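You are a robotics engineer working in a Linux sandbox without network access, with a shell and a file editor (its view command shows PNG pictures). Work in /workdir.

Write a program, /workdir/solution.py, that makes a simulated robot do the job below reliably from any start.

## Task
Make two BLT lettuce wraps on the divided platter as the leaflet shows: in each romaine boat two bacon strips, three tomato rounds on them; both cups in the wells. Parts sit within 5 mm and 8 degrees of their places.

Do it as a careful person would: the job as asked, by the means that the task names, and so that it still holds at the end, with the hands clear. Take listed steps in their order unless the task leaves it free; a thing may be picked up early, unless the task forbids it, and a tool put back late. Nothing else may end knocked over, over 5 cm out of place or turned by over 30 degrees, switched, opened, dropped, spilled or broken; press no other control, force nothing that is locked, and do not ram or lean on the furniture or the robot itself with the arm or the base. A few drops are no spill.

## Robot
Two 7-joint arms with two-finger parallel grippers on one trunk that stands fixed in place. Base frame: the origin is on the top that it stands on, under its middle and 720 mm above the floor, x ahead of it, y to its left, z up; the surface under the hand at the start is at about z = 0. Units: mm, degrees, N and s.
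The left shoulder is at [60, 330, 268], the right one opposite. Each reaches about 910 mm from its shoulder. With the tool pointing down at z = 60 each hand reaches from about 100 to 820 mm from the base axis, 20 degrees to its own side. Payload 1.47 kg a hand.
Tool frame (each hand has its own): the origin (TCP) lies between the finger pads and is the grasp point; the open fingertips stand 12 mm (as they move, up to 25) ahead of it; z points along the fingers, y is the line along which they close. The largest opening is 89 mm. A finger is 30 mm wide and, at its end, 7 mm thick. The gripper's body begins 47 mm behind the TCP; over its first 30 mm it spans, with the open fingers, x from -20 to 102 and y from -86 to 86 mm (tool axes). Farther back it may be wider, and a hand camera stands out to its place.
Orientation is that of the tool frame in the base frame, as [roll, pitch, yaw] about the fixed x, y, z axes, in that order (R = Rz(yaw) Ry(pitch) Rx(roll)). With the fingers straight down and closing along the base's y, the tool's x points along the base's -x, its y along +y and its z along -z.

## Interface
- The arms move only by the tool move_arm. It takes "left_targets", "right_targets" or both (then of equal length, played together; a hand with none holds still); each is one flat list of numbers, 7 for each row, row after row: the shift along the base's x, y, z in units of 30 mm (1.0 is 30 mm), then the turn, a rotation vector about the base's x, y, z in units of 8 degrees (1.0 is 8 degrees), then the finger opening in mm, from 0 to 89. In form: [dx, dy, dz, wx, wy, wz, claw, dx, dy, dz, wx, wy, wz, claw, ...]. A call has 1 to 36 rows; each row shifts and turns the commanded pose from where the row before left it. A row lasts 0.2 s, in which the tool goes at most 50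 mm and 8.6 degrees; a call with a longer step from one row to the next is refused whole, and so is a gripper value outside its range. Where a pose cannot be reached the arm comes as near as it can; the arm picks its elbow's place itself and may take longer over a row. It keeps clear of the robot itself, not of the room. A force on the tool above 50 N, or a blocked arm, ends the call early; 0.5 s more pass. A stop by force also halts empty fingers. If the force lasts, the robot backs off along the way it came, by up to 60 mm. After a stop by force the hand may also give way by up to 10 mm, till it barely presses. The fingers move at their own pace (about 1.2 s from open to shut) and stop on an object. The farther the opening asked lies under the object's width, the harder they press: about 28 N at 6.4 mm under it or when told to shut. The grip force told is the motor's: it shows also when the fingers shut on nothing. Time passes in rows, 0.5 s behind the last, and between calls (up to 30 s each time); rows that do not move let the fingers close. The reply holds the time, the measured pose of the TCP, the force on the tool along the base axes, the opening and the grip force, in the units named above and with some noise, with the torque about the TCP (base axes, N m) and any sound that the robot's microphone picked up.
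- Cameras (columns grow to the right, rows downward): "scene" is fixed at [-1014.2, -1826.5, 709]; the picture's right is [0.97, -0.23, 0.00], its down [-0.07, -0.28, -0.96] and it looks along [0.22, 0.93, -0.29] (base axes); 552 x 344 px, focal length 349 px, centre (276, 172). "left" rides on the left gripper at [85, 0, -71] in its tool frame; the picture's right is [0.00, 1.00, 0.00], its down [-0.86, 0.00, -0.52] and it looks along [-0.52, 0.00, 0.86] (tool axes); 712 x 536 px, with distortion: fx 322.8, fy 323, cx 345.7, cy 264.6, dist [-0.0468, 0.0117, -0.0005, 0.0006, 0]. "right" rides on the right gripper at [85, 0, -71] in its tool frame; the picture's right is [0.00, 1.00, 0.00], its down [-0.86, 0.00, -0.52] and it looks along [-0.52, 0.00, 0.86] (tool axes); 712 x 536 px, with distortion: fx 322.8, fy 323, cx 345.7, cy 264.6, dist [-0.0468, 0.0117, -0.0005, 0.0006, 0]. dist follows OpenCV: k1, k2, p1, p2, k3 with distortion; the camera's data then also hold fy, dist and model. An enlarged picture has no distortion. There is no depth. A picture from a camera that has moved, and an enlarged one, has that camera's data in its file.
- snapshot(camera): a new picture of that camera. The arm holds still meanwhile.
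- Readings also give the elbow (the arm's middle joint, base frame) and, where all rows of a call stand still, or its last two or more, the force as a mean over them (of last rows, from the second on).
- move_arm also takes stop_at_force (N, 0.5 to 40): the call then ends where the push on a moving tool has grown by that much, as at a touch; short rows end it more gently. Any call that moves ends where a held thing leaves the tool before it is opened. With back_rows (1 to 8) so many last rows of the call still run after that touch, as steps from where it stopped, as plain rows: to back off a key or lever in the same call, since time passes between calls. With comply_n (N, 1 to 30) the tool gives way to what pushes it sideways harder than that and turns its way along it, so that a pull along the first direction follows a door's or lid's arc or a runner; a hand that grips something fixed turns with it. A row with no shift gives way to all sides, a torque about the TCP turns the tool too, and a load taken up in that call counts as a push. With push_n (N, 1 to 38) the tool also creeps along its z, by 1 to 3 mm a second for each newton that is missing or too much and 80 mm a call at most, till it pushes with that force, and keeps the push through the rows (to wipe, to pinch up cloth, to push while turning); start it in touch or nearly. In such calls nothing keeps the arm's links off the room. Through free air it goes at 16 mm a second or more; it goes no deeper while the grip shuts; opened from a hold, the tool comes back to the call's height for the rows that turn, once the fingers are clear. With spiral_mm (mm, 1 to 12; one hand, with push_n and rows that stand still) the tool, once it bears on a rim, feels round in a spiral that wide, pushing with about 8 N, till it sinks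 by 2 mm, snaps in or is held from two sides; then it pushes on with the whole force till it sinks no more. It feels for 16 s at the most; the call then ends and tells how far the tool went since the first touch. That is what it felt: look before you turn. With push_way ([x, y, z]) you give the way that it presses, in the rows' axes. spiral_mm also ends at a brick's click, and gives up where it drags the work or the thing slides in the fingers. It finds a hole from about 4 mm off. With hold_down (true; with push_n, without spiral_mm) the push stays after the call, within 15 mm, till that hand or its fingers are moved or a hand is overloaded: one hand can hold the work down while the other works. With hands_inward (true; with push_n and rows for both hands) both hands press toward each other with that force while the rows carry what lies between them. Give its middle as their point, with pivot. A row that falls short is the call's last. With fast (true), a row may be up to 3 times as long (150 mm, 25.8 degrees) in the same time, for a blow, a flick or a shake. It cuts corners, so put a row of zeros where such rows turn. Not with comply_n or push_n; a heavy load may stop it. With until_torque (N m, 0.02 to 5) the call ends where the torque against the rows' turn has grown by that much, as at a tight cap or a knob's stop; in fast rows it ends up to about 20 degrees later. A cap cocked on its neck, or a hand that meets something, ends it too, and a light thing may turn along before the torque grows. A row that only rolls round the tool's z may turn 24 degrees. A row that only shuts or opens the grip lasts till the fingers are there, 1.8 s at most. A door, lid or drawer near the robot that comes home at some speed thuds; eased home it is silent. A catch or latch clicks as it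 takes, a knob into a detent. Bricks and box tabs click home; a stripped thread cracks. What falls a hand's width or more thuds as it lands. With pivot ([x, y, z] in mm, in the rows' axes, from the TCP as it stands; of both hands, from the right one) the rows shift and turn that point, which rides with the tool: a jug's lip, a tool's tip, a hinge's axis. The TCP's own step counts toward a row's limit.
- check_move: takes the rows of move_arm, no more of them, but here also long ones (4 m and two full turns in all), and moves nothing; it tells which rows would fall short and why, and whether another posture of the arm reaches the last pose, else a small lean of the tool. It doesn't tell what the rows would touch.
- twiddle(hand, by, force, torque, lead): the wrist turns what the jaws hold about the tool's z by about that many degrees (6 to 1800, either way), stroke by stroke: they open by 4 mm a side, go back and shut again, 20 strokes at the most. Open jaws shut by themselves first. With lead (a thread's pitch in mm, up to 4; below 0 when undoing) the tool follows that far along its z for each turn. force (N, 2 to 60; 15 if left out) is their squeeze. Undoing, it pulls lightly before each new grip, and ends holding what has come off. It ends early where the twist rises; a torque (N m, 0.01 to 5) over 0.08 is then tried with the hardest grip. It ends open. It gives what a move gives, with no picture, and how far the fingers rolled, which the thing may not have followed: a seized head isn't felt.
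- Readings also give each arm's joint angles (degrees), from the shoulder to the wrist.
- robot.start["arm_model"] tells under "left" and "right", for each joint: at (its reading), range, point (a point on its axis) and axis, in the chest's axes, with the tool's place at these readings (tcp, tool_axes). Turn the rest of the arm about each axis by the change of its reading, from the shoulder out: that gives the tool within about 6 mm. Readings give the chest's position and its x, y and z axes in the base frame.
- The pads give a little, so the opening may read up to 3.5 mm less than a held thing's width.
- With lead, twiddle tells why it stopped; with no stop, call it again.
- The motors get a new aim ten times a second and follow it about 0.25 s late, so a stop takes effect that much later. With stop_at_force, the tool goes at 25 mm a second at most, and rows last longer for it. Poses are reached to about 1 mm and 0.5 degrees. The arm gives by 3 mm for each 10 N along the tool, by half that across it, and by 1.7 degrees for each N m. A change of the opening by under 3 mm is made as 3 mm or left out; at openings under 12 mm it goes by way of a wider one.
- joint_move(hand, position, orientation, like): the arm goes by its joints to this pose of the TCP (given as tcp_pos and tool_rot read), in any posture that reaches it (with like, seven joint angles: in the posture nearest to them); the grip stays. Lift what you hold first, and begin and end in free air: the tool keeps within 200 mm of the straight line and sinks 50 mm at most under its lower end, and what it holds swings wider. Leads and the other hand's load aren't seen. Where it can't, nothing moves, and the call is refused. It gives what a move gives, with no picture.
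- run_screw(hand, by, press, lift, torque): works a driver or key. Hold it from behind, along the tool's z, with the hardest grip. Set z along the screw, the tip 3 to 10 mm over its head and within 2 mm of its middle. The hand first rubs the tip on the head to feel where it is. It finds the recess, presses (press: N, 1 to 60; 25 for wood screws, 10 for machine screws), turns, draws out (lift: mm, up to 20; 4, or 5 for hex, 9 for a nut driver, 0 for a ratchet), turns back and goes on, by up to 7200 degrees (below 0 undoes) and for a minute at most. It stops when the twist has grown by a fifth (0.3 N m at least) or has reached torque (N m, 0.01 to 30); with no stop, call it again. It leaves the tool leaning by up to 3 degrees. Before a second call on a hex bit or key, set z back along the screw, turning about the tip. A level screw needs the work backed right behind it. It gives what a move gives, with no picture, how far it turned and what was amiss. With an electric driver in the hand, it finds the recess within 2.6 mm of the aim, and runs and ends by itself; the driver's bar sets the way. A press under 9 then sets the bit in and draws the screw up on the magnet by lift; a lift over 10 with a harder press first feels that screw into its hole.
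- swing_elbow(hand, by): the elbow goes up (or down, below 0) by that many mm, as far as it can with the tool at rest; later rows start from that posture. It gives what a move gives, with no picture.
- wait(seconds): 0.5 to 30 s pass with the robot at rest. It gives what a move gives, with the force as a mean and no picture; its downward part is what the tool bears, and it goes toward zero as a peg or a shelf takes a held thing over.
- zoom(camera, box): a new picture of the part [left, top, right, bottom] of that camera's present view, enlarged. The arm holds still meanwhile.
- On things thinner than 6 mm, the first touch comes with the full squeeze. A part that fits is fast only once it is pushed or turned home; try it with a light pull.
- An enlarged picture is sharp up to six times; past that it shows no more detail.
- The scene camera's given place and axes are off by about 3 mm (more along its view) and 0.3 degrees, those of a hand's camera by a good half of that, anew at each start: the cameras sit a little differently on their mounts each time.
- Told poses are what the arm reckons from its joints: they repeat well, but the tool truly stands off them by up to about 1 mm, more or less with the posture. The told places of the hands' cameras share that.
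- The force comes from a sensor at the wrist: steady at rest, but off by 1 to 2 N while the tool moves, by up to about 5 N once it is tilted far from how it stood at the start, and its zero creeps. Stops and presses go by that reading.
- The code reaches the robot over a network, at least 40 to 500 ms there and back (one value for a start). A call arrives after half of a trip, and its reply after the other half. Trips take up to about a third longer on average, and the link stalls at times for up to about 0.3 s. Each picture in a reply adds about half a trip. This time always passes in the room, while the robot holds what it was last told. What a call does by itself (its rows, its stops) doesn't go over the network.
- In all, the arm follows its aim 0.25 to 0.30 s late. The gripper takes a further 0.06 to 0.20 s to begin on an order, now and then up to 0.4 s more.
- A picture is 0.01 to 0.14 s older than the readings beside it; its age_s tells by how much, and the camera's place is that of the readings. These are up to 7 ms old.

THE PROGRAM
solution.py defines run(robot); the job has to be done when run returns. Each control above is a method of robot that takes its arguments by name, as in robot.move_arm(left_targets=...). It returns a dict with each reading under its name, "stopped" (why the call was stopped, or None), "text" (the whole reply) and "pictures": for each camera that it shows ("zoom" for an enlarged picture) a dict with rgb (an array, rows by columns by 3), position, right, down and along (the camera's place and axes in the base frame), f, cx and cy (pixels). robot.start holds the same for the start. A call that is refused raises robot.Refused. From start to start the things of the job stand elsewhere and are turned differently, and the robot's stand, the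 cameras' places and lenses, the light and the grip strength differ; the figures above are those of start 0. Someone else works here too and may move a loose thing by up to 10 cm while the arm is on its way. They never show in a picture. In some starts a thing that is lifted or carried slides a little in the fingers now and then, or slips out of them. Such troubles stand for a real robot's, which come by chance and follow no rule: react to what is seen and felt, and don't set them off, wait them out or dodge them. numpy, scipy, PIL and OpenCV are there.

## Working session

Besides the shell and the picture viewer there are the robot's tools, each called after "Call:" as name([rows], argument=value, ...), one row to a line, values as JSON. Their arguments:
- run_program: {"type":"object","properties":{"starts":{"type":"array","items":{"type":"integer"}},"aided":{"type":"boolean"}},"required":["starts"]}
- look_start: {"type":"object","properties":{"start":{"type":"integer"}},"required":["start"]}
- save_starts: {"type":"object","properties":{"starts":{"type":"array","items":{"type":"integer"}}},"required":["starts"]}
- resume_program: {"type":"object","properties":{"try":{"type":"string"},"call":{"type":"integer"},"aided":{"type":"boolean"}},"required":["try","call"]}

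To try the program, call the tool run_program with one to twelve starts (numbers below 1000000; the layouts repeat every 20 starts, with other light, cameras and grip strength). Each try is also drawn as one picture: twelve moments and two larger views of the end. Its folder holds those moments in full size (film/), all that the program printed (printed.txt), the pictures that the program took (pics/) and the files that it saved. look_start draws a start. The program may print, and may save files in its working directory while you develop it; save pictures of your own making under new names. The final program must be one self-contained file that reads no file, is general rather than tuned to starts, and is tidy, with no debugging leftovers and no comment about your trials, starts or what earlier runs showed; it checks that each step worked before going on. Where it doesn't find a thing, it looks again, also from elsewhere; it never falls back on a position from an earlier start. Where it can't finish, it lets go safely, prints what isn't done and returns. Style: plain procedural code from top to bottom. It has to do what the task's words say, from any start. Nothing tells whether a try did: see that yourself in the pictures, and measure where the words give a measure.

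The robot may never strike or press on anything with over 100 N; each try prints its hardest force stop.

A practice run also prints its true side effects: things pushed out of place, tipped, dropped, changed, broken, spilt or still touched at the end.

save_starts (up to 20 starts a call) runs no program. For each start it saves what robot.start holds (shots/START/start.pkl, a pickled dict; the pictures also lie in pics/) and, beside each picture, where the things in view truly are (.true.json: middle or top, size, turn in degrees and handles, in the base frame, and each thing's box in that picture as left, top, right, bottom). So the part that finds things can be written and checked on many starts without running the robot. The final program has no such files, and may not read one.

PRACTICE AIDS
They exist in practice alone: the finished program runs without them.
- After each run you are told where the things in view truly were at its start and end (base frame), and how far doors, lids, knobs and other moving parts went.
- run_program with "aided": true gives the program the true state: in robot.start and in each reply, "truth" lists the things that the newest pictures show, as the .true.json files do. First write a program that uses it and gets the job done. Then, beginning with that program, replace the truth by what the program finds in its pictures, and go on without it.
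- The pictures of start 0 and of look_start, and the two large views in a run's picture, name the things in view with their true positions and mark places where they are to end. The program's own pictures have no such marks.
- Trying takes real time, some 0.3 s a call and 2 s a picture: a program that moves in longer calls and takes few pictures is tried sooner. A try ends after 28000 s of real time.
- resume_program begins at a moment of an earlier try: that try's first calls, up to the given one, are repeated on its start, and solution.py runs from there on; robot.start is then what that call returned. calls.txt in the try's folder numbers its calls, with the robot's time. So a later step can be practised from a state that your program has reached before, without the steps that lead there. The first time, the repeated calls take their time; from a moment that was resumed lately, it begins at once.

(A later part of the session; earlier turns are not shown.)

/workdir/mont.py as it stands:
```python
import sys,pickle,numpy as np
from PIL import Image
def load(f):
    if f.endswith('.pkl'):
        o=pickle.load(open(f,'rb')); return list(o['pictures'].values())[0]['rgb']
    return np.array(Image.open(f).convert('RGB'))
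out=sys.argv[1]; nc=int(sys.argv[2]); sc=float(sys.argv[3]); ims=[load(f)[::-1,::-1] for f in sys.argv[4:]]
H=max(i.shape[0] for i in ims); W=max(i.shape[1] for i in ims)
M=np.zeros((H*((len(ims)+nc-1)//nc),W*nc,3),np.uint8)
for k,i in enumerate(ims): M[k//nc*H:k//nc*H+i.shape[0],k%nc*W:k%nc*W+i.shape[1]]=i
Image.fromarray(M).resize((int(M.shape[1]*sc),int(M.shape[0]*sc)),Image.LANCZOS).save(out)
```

View /workdir/v/a.png

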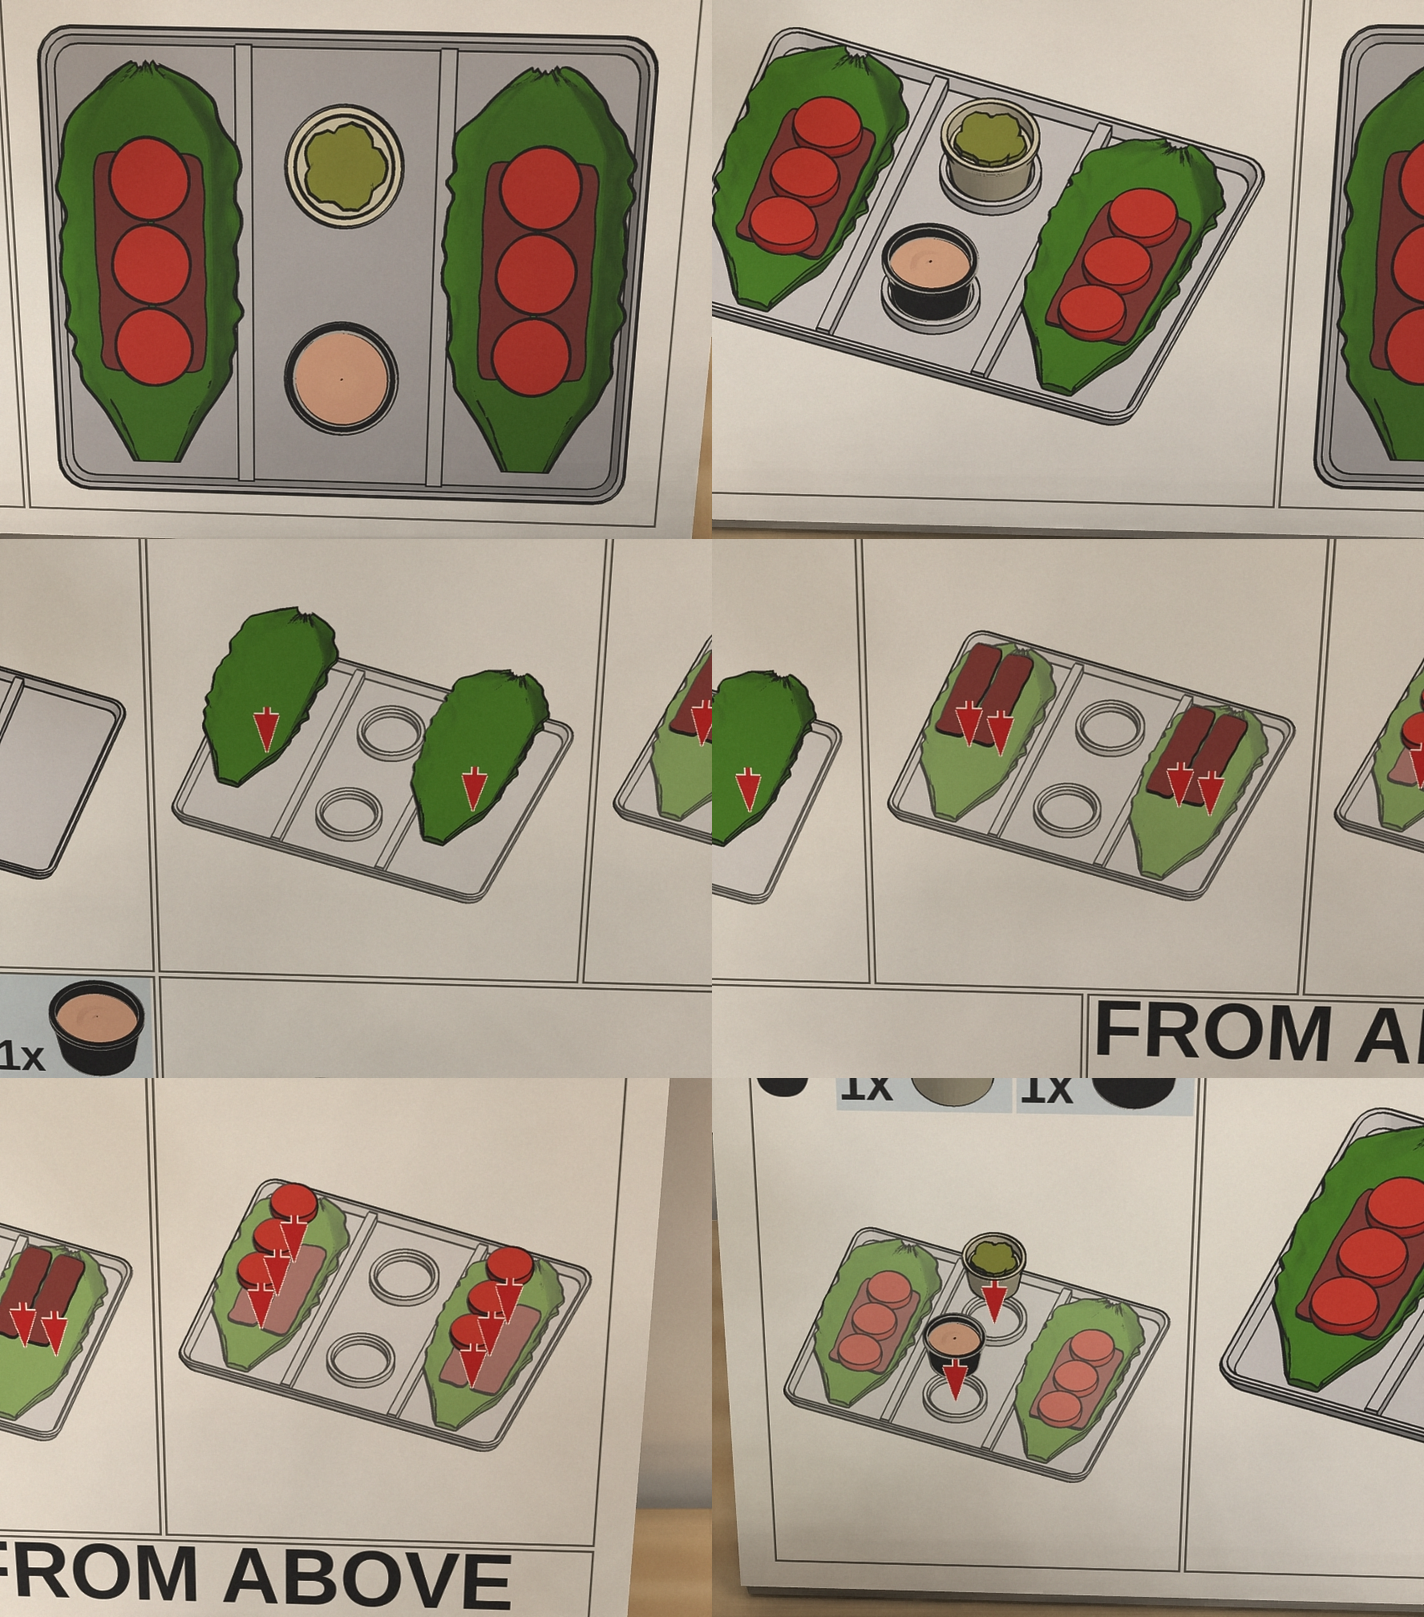

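View /workdir/v/b.png

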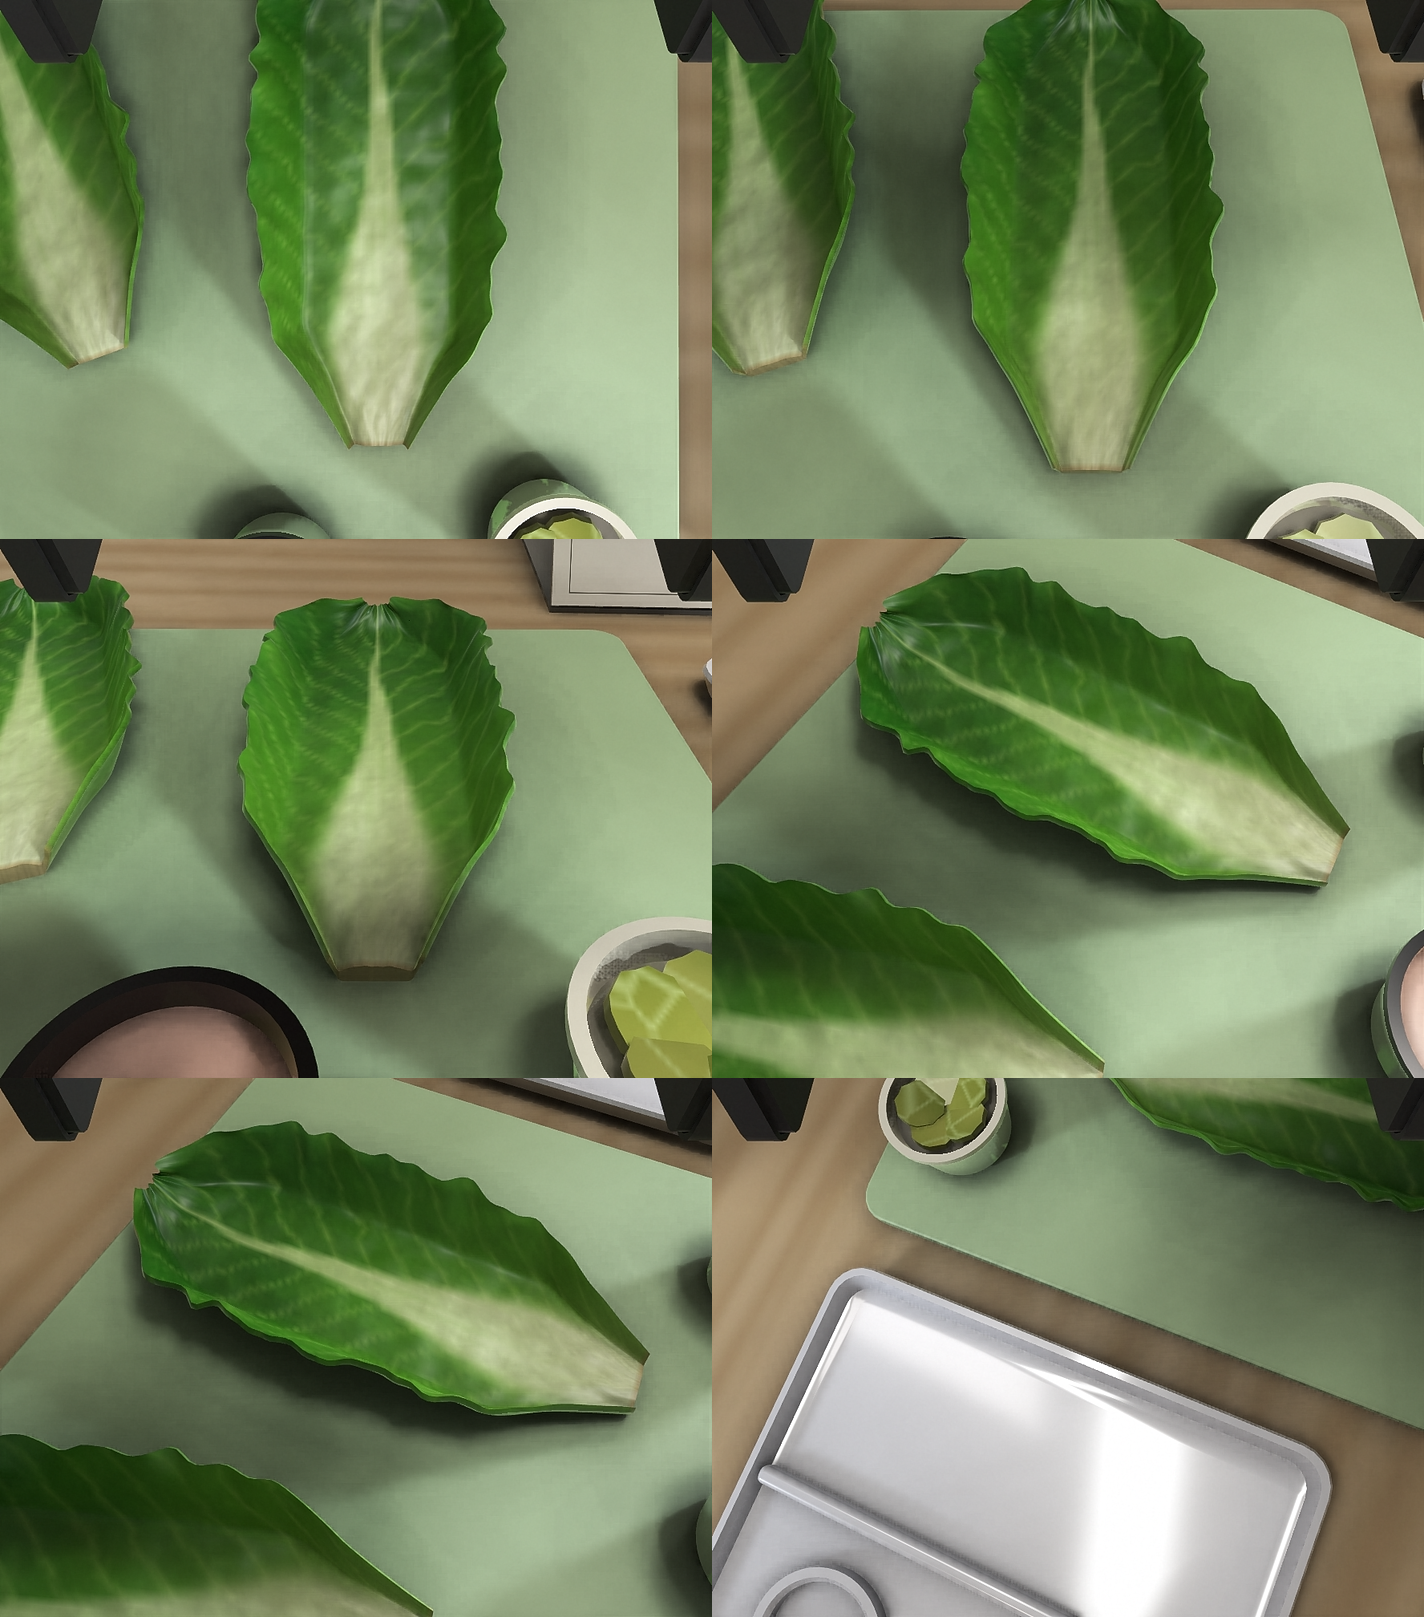

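```bash
cd /workdir; cat > rect.py <<'E'
import pickle,numpy as np,cv2
from PIL import Image
im=pickle.load(open('runs/004_start2/above.pkl','rb'))['pictures']['zoom']['rgb'][::-1,::-1].copy()
g=cv2.cvtColor(im,cv2.COLOR_RGB2GRAY)
m=(g<70).astype(np.uint8)
n,l,st,_=cv2.connectedComponentsWithStats(m)
# outer outline
cs,_=cv2.findContours(m,cv2.RETR_EXTERNAL,cv2.CHAIN_APPROX_NONE)
c=max(cs,key=cv2.contourArea)[:,0].astype(float)
def line(P):
    vx,vy,x,y=cv2.fitLine(P.astype(np.float32),cv2.DIST_HUBER,0,.01,.01).ravel(); return np.cross([x,y,1],[x+vx,y+vy,1])
T=line(c[(c[:,1]<60)&(c[:,0]>100)&(c[:,0]<600)]);B=line(c[(c[:,1]>470)&(c[:,0]>110)&(c[:,0]<570)])
L=line(c[(c[:,0]<80)&(c[:,1]>80)&(c[:,1]<440)]);R=line(c[(c[:,0]>600)&(c[:,1]>90)&(c[:,1]<450)])
P=[np.cross(a,b) for a,b in [(T,L),(T,R),(B,R),(B,L)]];P=np.float32([p[:2]/p[2] for p in P]);print(P)
s=4;e=0.4
Q=np.float32([[-147-e,-113-e],[147+e,-113-e],[147+e,113+e],[-147-e,113+e]])*s+[620,480]
H=cv2.getPerspectiveTransform(P,Q.astype(np.float32))
w=cv2.warpPerspective(im,H,(1240,960),flags=cv2.INTER_CUBIC)
np.save('v/plan.npy',w)
f=w.astype(int)
def blobs(m,name):
    n,l,st,ce=cv2.connectedComponentsWithStats(m.astype(np.uint8))
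    for i in range(1,n):
        if st[i,4]>800: 
            x,y,W,Hh,a=st[i]; print(name,'u',(x-620)/s,(x+W-1-620)/s,'v',-(y+Hh-1-480)/s,-(y-480)/s,'c',((ce[i]-[620,480])/s*[1,-1]).round(1))
blobs((f[...,0]>150)&(f[...,1]<80),'tom')
blobs((f[...,0]>80)&(f[...,0]<140)&(f[...,1]<60)&(f[...,0]-f[...,1]>35),'bac')
blobs((f[...,1]-f[...,0]>8)&(f[...,1]-f[...,2]>15),'leaf')
blobs((f[...,0]>170)&(f[...,1]>115)&(f[...,0]-f[...,1]>40),'sauce')
blobs((f[...,0]>170)&(f[...,1]>150)&(f[...,0]-f[...,2]>45)&(f[...,0]-f[...,1]<30),'pick')
for u in range(-140,141,10): cv2.line(w,(620+u*s,0),(620+u*s,20 if u%50 else 960),(0,0,255),1)
for u in range(-110,111,10): cv2.line(w,(0,480+u*s),(20 if u%50 else 1240,480+u*s),(0,0,255),1)
Image.fromarray(w).save('v/a.png')
E
python3 rect.py
```

```text
[[ 35.61496   24.114508]
 [660.14606   36.681953]
 [622.14056  504.72852 ]
 [ 59.82588  487.3193  ]]
tom u -113.75 -77.25 v 25.75 62.25 c [-95.5  43.8]
tom u 77.25 113.75 v 25.75 62.0 c [95.8 43.9]
tom u -114.0 -77.5 v -15.5 21.25 c [-95.6   2.8]
tom u 77.25 114.0 v -15.25 21.25 c [95.8  2.9]
tom u -113.75 -77.0 v -56.5 -19.75 c [-95.6 -38.1]
tom u 77.5 113.75 v -55.5 -19.75 c [ 95.7 -37.7]
bac u -114.25 -76.5 v 25.25 62.75 c [-96.1  44. ]
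bac u 76.75 114.5 v 25.0 62.5 c [95.7 43.6]
bac u -122.75 -100.0 v -49.25 55.5 c [-116.3    5.2]
bac u -92.5 -69.25 v -49.25 55.5 c [-75.1   3.5]
bac u 69.0 92.25 v -48.75 55.0 c [75.3  2.9]
bac u 100.5 122.5 v -48.75 54.75 c [116.6   3.7]
bac u -114.5 -76.75 v -16.0 21.75 c [-95.4   2.9]
bac u 76.75 114.5 v -15.75 21.75 c [95.9  2.9]
bac u 76.75 114.5 v -56.75 -19.25 c [ 96.2 -38.7]
leaf u 49.75 140.5 v -97.25 99.0 c [94.9  5.7]
leaf u -141.0 -50.75 v -97.5 97.25 c [-96.    4.5]
sauce u -22.75 22.75 v -74.25 -29.0 c [  0.1 -51.8]
```

View /workdir/v/a.png

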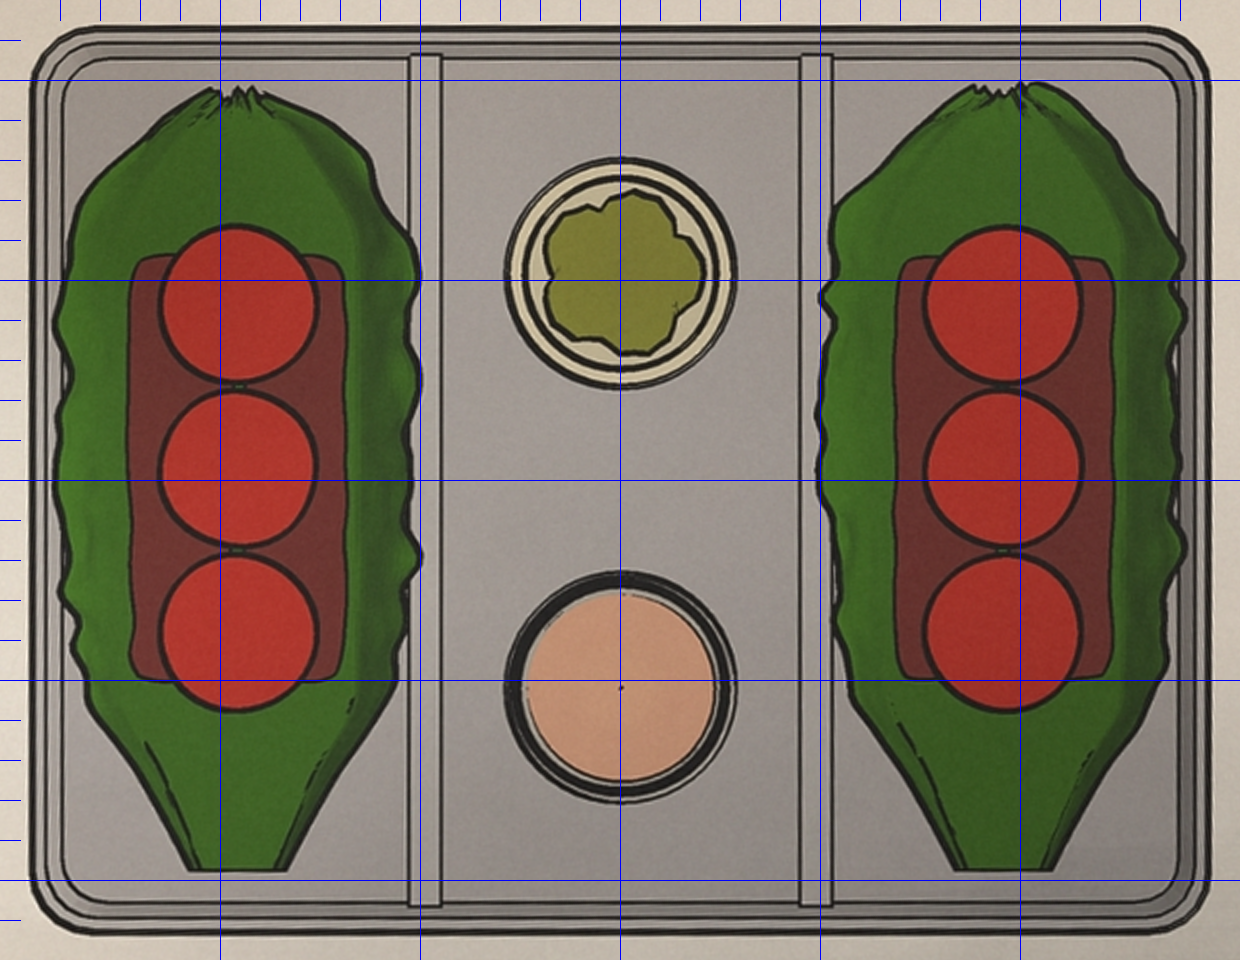

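```bash
cd /workdir
cat > base.py <<'E'
import pickle, time
import numpy as np
from scipy.spatial.transform import Rotation as Rot

S = {}
def rot_of(r): return Rot.from_euler('xyz', r, degrees=True).as_matrix()
def down(yaw=0., pitch=0., roll=0.):
    return Rot.from_euler('ZYX', [yaw, pitch, roll], degrees=True).as_matrix() @ np.diag([-1., 1., -1.])
def tip(w): return 12+np.sqrt(55**2-(35.465-(88.9-w)/2)**2)-42.04
def init(robot):
    S['r'] = robot; S['last'] = robot.start
    S['g'] = {h: min(89., robot.start[h+'_gripper_width']) for h in ('left','right')}
def pose(h): return np.array(S['last'][h+'_tcp_pos'],float), rot_of(S['last'][h+'_tool_rot'])
def rows_to(h, p, R, g, step=45., turn=8., via=()):
    p0, R0 = pose(h); rows=[]
    if g is not None: S['g'][h] = g
    for p1,R1 in list(via)+[(p,R)]:
        p1 = p0 if p1 is None else np.array(p1, float); R1 = R0 if R1 is None else R1
        d = p1 - p0; w = Rot.from_matrix(R1 @ R0.T).as_rotvec(degrees=True)
        n = int(max(1, np.ceil(np.linalg.norm(d) / step), np.ceil(np.linalg.norm(w) / turn)))
        rows += [list(d / n / 30) + list(w / n / 8) + [S['g'][h]]] * n
        p0,R0=p1,R1
    return rows
def flat(rows): return [float(x) for r in rows for x in r]
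def go(h, p=None, R=None, g=None, step=45., hold=0, via=(), **kw):
    rows = rows_to(h, p, R, g, step, via=via) + [[0]*6+[S['g'][h]]]*hold
    for i in range(0, len(rows), 36):
        o = S['r'].move_arm(**{h + '_targets': flat(rows[i:i + 36])}, **kw)
        S['last'] = o
        if o['stopped']:
            print('STOP', o['stopped'][:150])
            break
    return o
def grip(h, g, hold=1):
    S['g'][h]=g
    S['last']=o=S['r'].move_arm(**{h+'_targets': [0,0,0,0,0,0,g]*(1+hold)})
    return o
def rep(h, tag='', J=True):
    o=S['last']
    print(tag, o['t'], o[h+'_tcp_pos'], o[h+'_tool_rot'], 'F', o[h+'_force'], 'w', o[h+'_gripper_width'], 'ff', o[h+'_finger_force'], [round(j) for j in o[h+'_joint angles']] if J else '')
def snap(h, name, box=None):
    o = S['r'].snapshot(camera=h) if box is None else S['r'].zoom(camera=h, box=box)
    pickle.dump(o, open(name + '.pkl', 'wb')); S['last']=o
    return o
def truth(o, name, near=None):
    L=[t for t in o['truth'] if name in t['name']]
    if near is not None: L.sort(key=lambda t: np.hypot(t['centre'][0]-near[0], t['centre'][1]-near[1])); L=L[:1]
    return [(t['centre'],t['yaw'],t['tilt']) for t in L]
E
cat > ex3.py <<'E'
def run(robot):
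    init(robot)
    h='right'
    go(h,[330,-250,250],down(90)); go(h,[300,-600,200],down(180)); rep(h)
    for w in (89,60,40,27):
        go(h,[300,-600,35],g=w,hold=5); go(h,[300,-600,0],step=1.5,stop_at_force=3); rep(h,'touch %d %.1f'%(w,tip(w)),0)
    go(h,[300,-600,150],g=60)
    go(h,[300,-365,150],down(180)); rep(h)
    r=robot.check_move(right_targets=flat(rows_to(h,[163,-365,40],down(180),60,via=[([163,-365,150],None)]))); print(r['text'])
    go(h,[220,-365,150],down(180)); rep(h)
    go(h,[163,-365,150],down(180)); rep(h)
    snap(h,'near0')
    o=go(h,[163,-365,50],down(180)); rep(h); print(o['text'][-400:])
    snap(h,'near1'); snap('scene','near2',[280,20,552,240])
    go(h,[163,-365,150]); go(h,[263,-384,150],down(180)); rep(h)
    go(h,[263,-384,8+1+tip(38)],g=52); 
    for g in (44,41,38,35,32,20):
        grip(h,g,2); rep(h,'tomato %d'%g,0)
    go(h,[263,-384,60]); print(truth(snap(h,'tom'),'tomato',[263,-384])); rep(h,'',0)
    go(h,[263,-384,8+1+tip(38)]); grip(h,52); go(h,[263,-384,120]); print(truth(snap(h,'tom2'),'tomato',[263,-384]))
    go(h,[327,-295,120],down(90),g=40); snap(h,'bac0')
    go(h,[327,-295,50]); go(h,[327,-295,30],step=1.5,stop_at_force=3); rep(h,'rack',0)
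    go(h,[327,-295,16.5+tip(27)])
    for g in (31,28,25,22,10):
        grip(h,g,2); rep(h,'bacon %d'%g,0)
    go(h,[327,-295,70]); print(truth(snap(h,'bac1'),'bacon strip',[327,-295])); rep(h,'',0)
    go(h,[327,-295,16.5+tip(27)]); grip(h,40); go(h,[327,-295,120]); print(truth(snap(h,'bac2'),'bacon strip',[327,-295]))
    h='left'
    c=np.array([388,229.]); a=np.radians(185); ax=np.array([np.cos(a),np.sin(a)])
    go(h,[400,250,200],down(90)); go(h,[400,250,200],down(185))
    for v in (-55,):
        q=c+v*ax
        go(h,[*q,80],g=89); snap(h,'b0'); go(h,[*q,50]); go(h,[*q,30],step=1.5,stop_at_force=2); rep(h,'boat down',0)
        for g in (84,80,76,72,68,60):
            grip(h,g,2); rep(h,'boat %d'%g,0)
        print(truth(snap(h,'b1'),'boat',c))
        go(h,[*q,90],step=10); rep(h,'',0); print(truth(snap(h,'b2'),'boat',c))
        go(h,[*q,30],step=10); grip(h,89); go(h,[*q,120]);  print(truth(snap(h,'b3'),'boat',c))
E
cat base.py ex3.py > solution.py
```

```text
(no output)
```

Call:
run_program(starts=[1], aided=true)

```text
start 1: the program crashed; ended at 56 s after 42 calls; force stops 0; side effects: none; picture: runs/005_start1/film.png
truly, at the start (base frame, mm): romaine boat middle [392.0, 418.0, 20.0], turned 107.0 degrees; crisp bacon strip middle [327.0, -295.0, 18.0], turned 0.0 degrees; crisp bacon strip middle [389.0, -295.0, 18.0], turned 0.0 degrees; roma tomato round middle [234.0, -235.0, 12.0], turned 95.0 degrees; roma tomato round middle [263.0, -384.0, 12.0], turned 127.0 degrees; roma tomato round middle [260.0, -456.0, 12.0], turned 145.0 degrees; romaine boat middle [388.0, 229.0, 21.0], turned 95.0 degrees; crisp bacon strip middle [327.0, -435.0, 18.0], turned 0.0 degrees; crisp bacon strip middle [389.0, -435.0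, 18.0], turned 0.0 degrees; roma tomato round middle [194.0, -477.0, 12.0], turned 155.0 degrees; roma tomato round middle [199.0, -293.0, 12.0], turned -90.0 degrees; roma tomato round middle [163.0, -365.0, 11.0], turned 115.0 degrees; lettuce wrap leaflet middle [555.0, -50.0, 133.0], turned -90.0 degrees; divided platter middle [285.0, -50.0, 7.0], turned -90.0 degrees; green prep board middle [300.0, 265.0, 4.0], turned -90.0 degrees; bacon rack board middle [295.0, -365.0, 8.0], turned -90.0 degrees
truly, at the end (base frame, mm): romaine boat middle [392.0, 418.0, 20.0], turned 107.0 degrees; crisp bacon strip middle [327.0, -295.0, 18.0], turned 0.0 degrees; crisp bacon strip middle [389.0, -295.0, 18.0], turned 0.0 degrees; roma tomato round middle [234.0, -235.0, 12.0], turned 95.0 degrees; roma tomato round middle [263.0, -384.0, 12.0], turned 127.0 degrees; roma tomato round middle [260.0, -456.0, 12.0], turned 145.0 degrees; romaine boat middle [388.0, 229.0, 21.0], turned 95.0 degrees; crisp bacon strip middle [327.0, -435.0, 18.0], turned 0.0 degrees; crisp bacon strip middle [389.0, -435.0, 18.0], turned 0.0 degrees; roma tomato round middle [194.0, -477.0, 12.0], turned 155.0 degrees; roma tomato round middle [199.0, -293.0, 12.0], turned -90.0 degrees; roma tomato round middle [163.0, -365.0, 11.0], turned 115.0 degrees; special sauce cup middle [198.0, 298.0, 25.0], turned -90.0 degrees; bacon rack board middle [295.0, -365.0, 8.0], turned -90.0 degrees; green prep board middle [300.0, 265.0, 4.0], turned -90.0 degrees; divided platter middle [285.0, -50.0, 7.0], turned -90.0 degrees
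 5.5 [328.9, -264.6, 248.4] [179.9, -0.1, -86.0] F [0.2, -0.1, -0.1] w 88.8 ff 0.0 [140, -116, -30, 136, -60, 149, -175]
touch 89 12.0 17.8 [317.4, -287.8, 241.0] [179.3, -2.1, -87.4] F [0.1, -0.2, -0.2] w 88.8 ff 0.1 
touch 60 20.8 30.6 [308.4, -309.5, 234.0] [178.4, -4.7, -89.3] F [-0.1, 0.0, -0.5] w 60.0 ff 0.0 
touch 40 23.8 41.5 [301.7, -326.6, 229.2] [177.4, -6.7, -90.2] F [-0.1, -0.1, -0.2] w 40.0 ff 0.1 
touch 27 24.8 51.5 [298.3, -336.7, 224.3] [177.1, -8.2, -91.7] F [0.0, -0.3, 0.0] w 26.8 ff 0.0 
 53.7 [297.3, -338.7, 225.2] [177.1, -8.2, -91.1] F [0.1, -0.2, -0.3] w 60.0 ff 0.1 [125, -116, -34, 141, -52, 152, -175]
right hand would fall short: row 1, 2, 3, 4, 5, 6, 7, 8, 9, 10, 11, 12, 13, 14, 15, 16 (row 1: joint 2, 7 at its end (1 is at the shoulder); short by 28.0 mm and 0.0 degrees; no clear posture reaches the last pose from here; it does with the tool turned by [30.0, 0.0, 0.0] degrees about the base axes)
 54.6 [296.3, -337.6, 225.5] [177.1, -8.3, -90.6] F [0.1, -0.3, -0.3] w 60.0 ff 0.0 [125, -116, -34, 142, -52, 152, -175]
 55.4 [295.3, -338.0, 225.4] [177.1, -8.2, -90.6] F [-0.1, -0.3, -0.4] w 60.0 ff 0.0 [125, -116, -34, 142, -52, 152, -175]
Traceback (most recent call last):
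  File "solution.py", line 61, in run
    o=go(h,[163,-365,50],down(180)); rep(h); print(o['text'][-400:])
  File "solution.py", line 26, in go
    rows = rows_to(h, p, R, g, step, via=via) + [[0]*6+[S['g'][h]]]*hold
           ~~~~~~~^^^^^^^^^^^^^^^^^^^^^^^^^^^
  File "solution.py", line 15, in rows_to
    p0, R0 = pose(h); rows=[]
             ~~~~^^^
  File "solution.py", line 13, in pose
    def pose(h): return np.array(S['last'][h+'_tcp_pos'],float), rot_of(S['last'][h+'_tool_rot'])
                                 ~~~~~~~~~^^^^^^^^^^^^^^
KeyError: 'right_tcp_pos'
```

```bash
cd /workdir; sed -i "s/; S\['last'\]=o\$//" base.py; grep -n "pickle.dump" base.py
sed -i "s/go(h,\[330,-250,250\],down(90)); go(h,\[300,-600,200\],down(180))/go(h,[330,-250,250],down(-90)); go(h,[300,-600,200],down(180))/; s/go(h,\[327,-295,120\],down(90),g=40)/go(h,[327,-295,120],down(-90),g=40)/" ex3.py; cat base.py ex3.py > solution.py
```

```text
43:    pickle.dump(o, open(name + '.pkl', 'wb'))
```

Call:
run_program(starts=[1], aided=true)

```text
start 1: the program ran to its end; ended at 99 s after 69 calls; force stops 0; side effects: blt bacon0 broken; blt tomato1 broken; blt leaf1 broken; picture: runs/006_start1/film.png
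truly, at the start (base frame, mm): romaine boat middle [392.0, 418.0, 20.0], turned 107.0 degrees; crisp bacon strip middle [327.0, -295.0, 18.0], turned 0.0 degrees; crisp bacon strip middle [389.0, -295.0, 18.0], turned 0.0 degrees; roma tomato round middle [234.0, -235.0, 12.0], turned 95.0 degrees; roma tomato round middle [263.0, -384.0, 12.0], turned 127.0 degrees; roma tomato round middle [260.0, -456.0, 12.0], turned 145.0 degrees; romaine boat middle [388.0, 229.0, 21.0], turned 95.0 degrees; crisp bacon strip middle [327.0, -435.0, 18.0], turned 0.0 degrees; crisp bacon strip middle [389.0, -435.0, 18.0], turned 0.0 degrees; roma tomato round middle [194.0, -477.0, 12.0], turned 155.0 degrees; roma tomato round middle [199.0, -293.0, 12.0], turned -90.0 degrees; roma tomato round middle [163.0, -365.0, 11.0], turned 115.0 degrees; lettuce wrap leaflet middle [555.0, -50.0, 133.0], turned -90.0 degrees; divided platter middle [285.0, -50.0, 7.0], turned -90.0 degrees; green prep board middle [300.0, 265.0, 4.0], turned -90.0 degrees; bacon rack board middle [295.0, -365.0, 8.0], turned -90.0 degrees
truly, at the end (base frame, mm): romaine boat middle [392.0, 418.0, 20.0], turned 107.0 degrees; crisp bacon strip middle [327.0, -295.0, 18.0], turned 0.0 degrees; crisp bacon strip middle [389.0, -295.0, 18.0], turned 0.0 degrees; roma tomato round middle [234.0, -235.0, 12.0], turned 95.0 degrees; roma tomato round middle [265.0, -385.0, 12.0], turned 127.0 degrees; roma tomato round middle [260.0, -456.0, 12.0], turned 145.0 degrees; romaine boat middle [389.0, 230.0, 21.0], turned 95.0 degrees; crisp bacon strip middle [327.0, -435.0, 18.0], turned 0.0 degrees; crisp bacon strip middle [389.0, -435.0, 18.0], turned 0.0 degrees; roma tomato round middle [194.0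, -477.0, 12.0], turned 155.0 degrees; roma tomato round middle [199.0, -293.0, 12.0], turned -90.0 degrees; roma tomato round middle [163.0, -365.0, 11.0], turned 115.0 degrees; special sauce cup middle [198.0, 298.0, 25.0], turned -90.0 degrees; pickle cup middle [158.0, 203.0, 23.0], turned -178.0 degrees; bacon rack board middle [295.0, -365.0, 8.0], turned -90.0 degrees; green prep board middle [300.0, 265.0, 4.0], turned -90.0 degrees
.0, 0.0], [0.0, 1.0, 0.0], [0.0, 0.0, 1.0]]
 34.4 [262.6, -383.7, 149.8] [-179.8, 0.4, 0.4] F [-0.2, -0.1, -0.1] w 60.0 ff 0.1 [-11, -54, -4, 171, -3, 63, -12]
tomato 44 37.0 [262.7, -383.5, 33.2] [-179.8, 0.3, 0.4] F [-0.2, -0.1, 0.0] w 44.0 ff 0.0 
tomato 41 38.3 [262.6, -383.5, 33.2] [-179.8, 0.3, 0.4] F [0.0, -0.1, -0.3] w 40.8 ff 0.0 
tomato 38 39.5 [262.7, -383.5, 33.3] [-179.8, 0.3, 0.4] F [0.0, 0.0, 0.7] w 38.5 ff 0.9 
tomato 35 40.9 [262.7, -383.5, 33.9] [-179.8, 0.3, 0.4] F [-0.2, 0.0, 1.4] w 35.2 ff 2.0 
tomato 32 42.5 [262.7, -383.5, 34.1] [-179.8, 0.3, 0.4] F [-0.1, 0.0, 0.9] w 32.8 ff 4.1 
tomato 20 44.8 [263.3, -383.8, 34.3] [-179.9, 0.3, 0.3] F [-1.0, 0.3, 3.6] w 24.0 ff 12.5 
[([263.0, -384.0, 37.0], 127.0, 0)]
 45.7 [262.7, -384.0, 59.1] [-179.8, 0.4, 0.2] F [0.1, -0.2, -0.2] w 24.0 ff 12.6 
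[([265.0, -385.0, 12.0], 127.0, 0)]
STOP stopped in row 9 (right hand): the force on the tool changed by as much as was asked; the commanded pose now lies on the row's line, as far along as t
rack 56.6 [327.3, -294.8, 39.9] [-179.9, 0.1, 89.7] F [-0.3, 0.0, 0.5] w 40.5 ff 0.1 
bacon 31 59.1 [326.4, -294.9, 40.9] [-179.9, 0.1, 89.7] F [-0.1, -0.2, 0.0] w 31.2 ff 0.1 
bacon 28 60.3 [326.4, -294.9, 40.8] [-179.9, 0.1, 89.7] F [0.0, -0.1, 0.0] w 28.5 ff 0.1 
bacon 25 62.5 [326.5, -294.9, 41.1] [180.0, 0.1, 89.7] F [-0.3, -0.3, -0.2] w 26.8 ff 0.6 
bacon 22 63.8 [326.6, -294.9, 41.2] [180.0, 0.1, 89.7] F [0.2, 0.2, 0.1] w 24.0 ff 5.0 
bacon 10 65.4 [326.6, -294.9, 41.4] [180.0, 0.1, 89.7] F [-0.1, -0.1, 0.1] w 17.5 ff 17.7 
[([327.0, -295.0, 46.0], 0.0, 0)]
 66.9 [326.8, -294.9, 69.2] [180.0, 0.1, 89.8] F [0.0, 0.0, -0.3] w 14.5 ff 15.5 
[([327.0, -295.0, 18.0], 0.0, 0)]
boat down 82.3 [443.4, 233.8, 30.6] [-179.8, 0.0, 5.1] F [-0.1, 0.2, 0.0] w 88.8 ff 0.1 
boat 84 83.8 [443.3, 233.9, 30.5] [-179.8, 0.0, 5.1] F [-0.2, 0.4, 0.0] w 84.0 ff 0.0 
boat 80 85.0 [443.3, 233.9, 31.0] [-179.8, 0.0, 5.1] F [-0.6, 0.3, 1.5] w 80.8 ff 1.4 
boat 76 86.9 [443.5, 233.7, 32.1] [-179.8, 0.2, 5.1] F [-1.6, 0.2, 4.7] w 78.5 ff 6.2 
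boat 72 88.4 [443.6, 233.5, 32.6] [-179.8, 0.3, 5.1] F [-2.1, 0.7, 6.3] w 76.5 ff 12.2 
boat 68 90.3 [443.5, 233.3, 33.3] [-179.8, -0.1, 5.0] F [-1.3, 1.0, 6.6] w 74.0 ff 16.3 
boat 60 92.3 [443.7, 233.0, 34.5] [-179.8, 0.0, 5.0] F [-2.5, 1.5, 10.1] w 70.0 ff 22.3 
[([389.0, 229.0, 21.0], 95.0, 0)]
 94.3 [441.4, 234.2, 85.6] [-179.8, 0.0, 5.0] F [-0.3, 0.2, -0.1] w 67.2 ff 20.3 
[([387.0, 230.0, 71.0], 95.0, 0)]
[([389.0, 230.0, 21.0], 95.0, 0)]
```

```bash
cd /workdir/runs/006_start1; head -22 printed.txt | cut -c1-400; python3 ../../mont.py ../../v/a.png 3 0.7 near0.pkl near1.pkl near2.pkl tom.pkl tom2.pkl bac0.pkl bac1.pkl bac2.pkl b0.pkl b1.pkl b2.pkl b3.pkl
```

```text
 6.2 [300.1, -600.0, 199.7] [-179.8, 0.3, -0.2] F [-0.1, -0.1, 0.2] w 88.8 ff 0.0 [-21, -21, -26, 140, -10, 59, -39]
STOP stopped in row 17 (right hand): the force on the tool changed by as much as was asked; the commanded pose now lies on the row's line, as far along as 
touch 89 12.0 12.6 [300.6, -599.7, 12.3] [-179.9, 0.3, -0.1] F [-0.1, 0.1, 0.6] w 88.8 ff 0.4 
STOP stopped in row 12 (right hand): the force on the tool changed by as much as was asked; the commanded pose now lies on the row's line, as far along as 
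touch 60 20.8 17.5 [299.9, -600.5, 21.0] [-179.9, 0.3, -0.1] F [-0.3, 0.0, 0.8] w 60.0 ff 0.1 
STOP stopped in row 10 (right hand): the force on the tool changed by as much as was asked; the commanded pose now lies on the row's line, as far along as 
touch 40 23.8 21.9 [300.6, -599.5, 24.1] [-179.9, 0.3, -0.1] F [0.2, -0.1, 0.2] w 40.0 ff 0.1 
STOP stopped in row 9 (right hand): the force on the tool changed by as much as was asked; the commanded pose now lies on the row's line, as far along as t
touch 27 24.8 26.1 [299.7, -600.3, 24.9] [-179.9, 0.3, -0.1] F [-0.2, 0.0, 0.7] w 26.8 ff 0.0 
 29.1 [299.4, -364.6, 149.6] [179.8, 0.4, -0.1] F [0.1, -0.5, -0.2] w 60.0 ff 0.1 [-6, -43, -2, 166, -2, 58, -7]
right hand would fall short: row 4, 5, 6, 7 (row 4: the arm would meet the robot's body; short by 19.0 mm and 0.0 degrees; no clear posture reaches the last pose from here; it does with the tool turned by [0.0, 15.0, 0.0] degrees about the base axes)
 30.3 [220.9, -365.0, 149.2] [180.0, -0.3, -0.1] F [0.4, -0.2, -0.5] w 60.0 ff 0.0 [-9, -73, -4, 177, -3, 75, -9]
 31.3 [182.4, -365.3, 150.8] [-179.9, -0.1, -0.1] F [0.2, 0.0, 0.2] w 60.0 ff 0.1 [-13, -89, -3, 180, -3, 89, -13]
 32.2 [182.4, -365.2, 150.7] [-179.9, 0.0, -0.1] F [0.1, -0.1, -0.1] w 60.0 ff 0.0 [-13, -89, -3, 180, -3, 89, -13]
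joint angles: [-13.1, -89.3, -3.0, 180.0, -3.0, 89.3, -13.0]
right_elbow: [-224.8, -266.9, 324.2]
right hand out of reach, approached as far as the arm can: row 1 (row 1: the arm would meet the robot's body; short by 34.0 mm and 0.0 degrees)
right joints allow a turn about the tool's z of: [70.0, 0.0]
chest position: [0.2, 0.0, 268.1]
chest axes: [[1.0, 0.0, 0.0], [0.0, 1.0, 0.0], [0.0, 0.0, 1.0]]
 34.4 [262.6, -383.7, 149.8] [-179.8, 0.4, 0.4] F [-0.2, -0.1, -0.1] w 60.0 ff 0.1 [-11, -54, -4, 171, -3, 63, -12]
tomato 44 37.0 [262.7, -383.5, 33.2] [-179.8, 0.3, 0.4] F [-0.2, -0.1, 0.0] w 44.0 ff 0.0 
```

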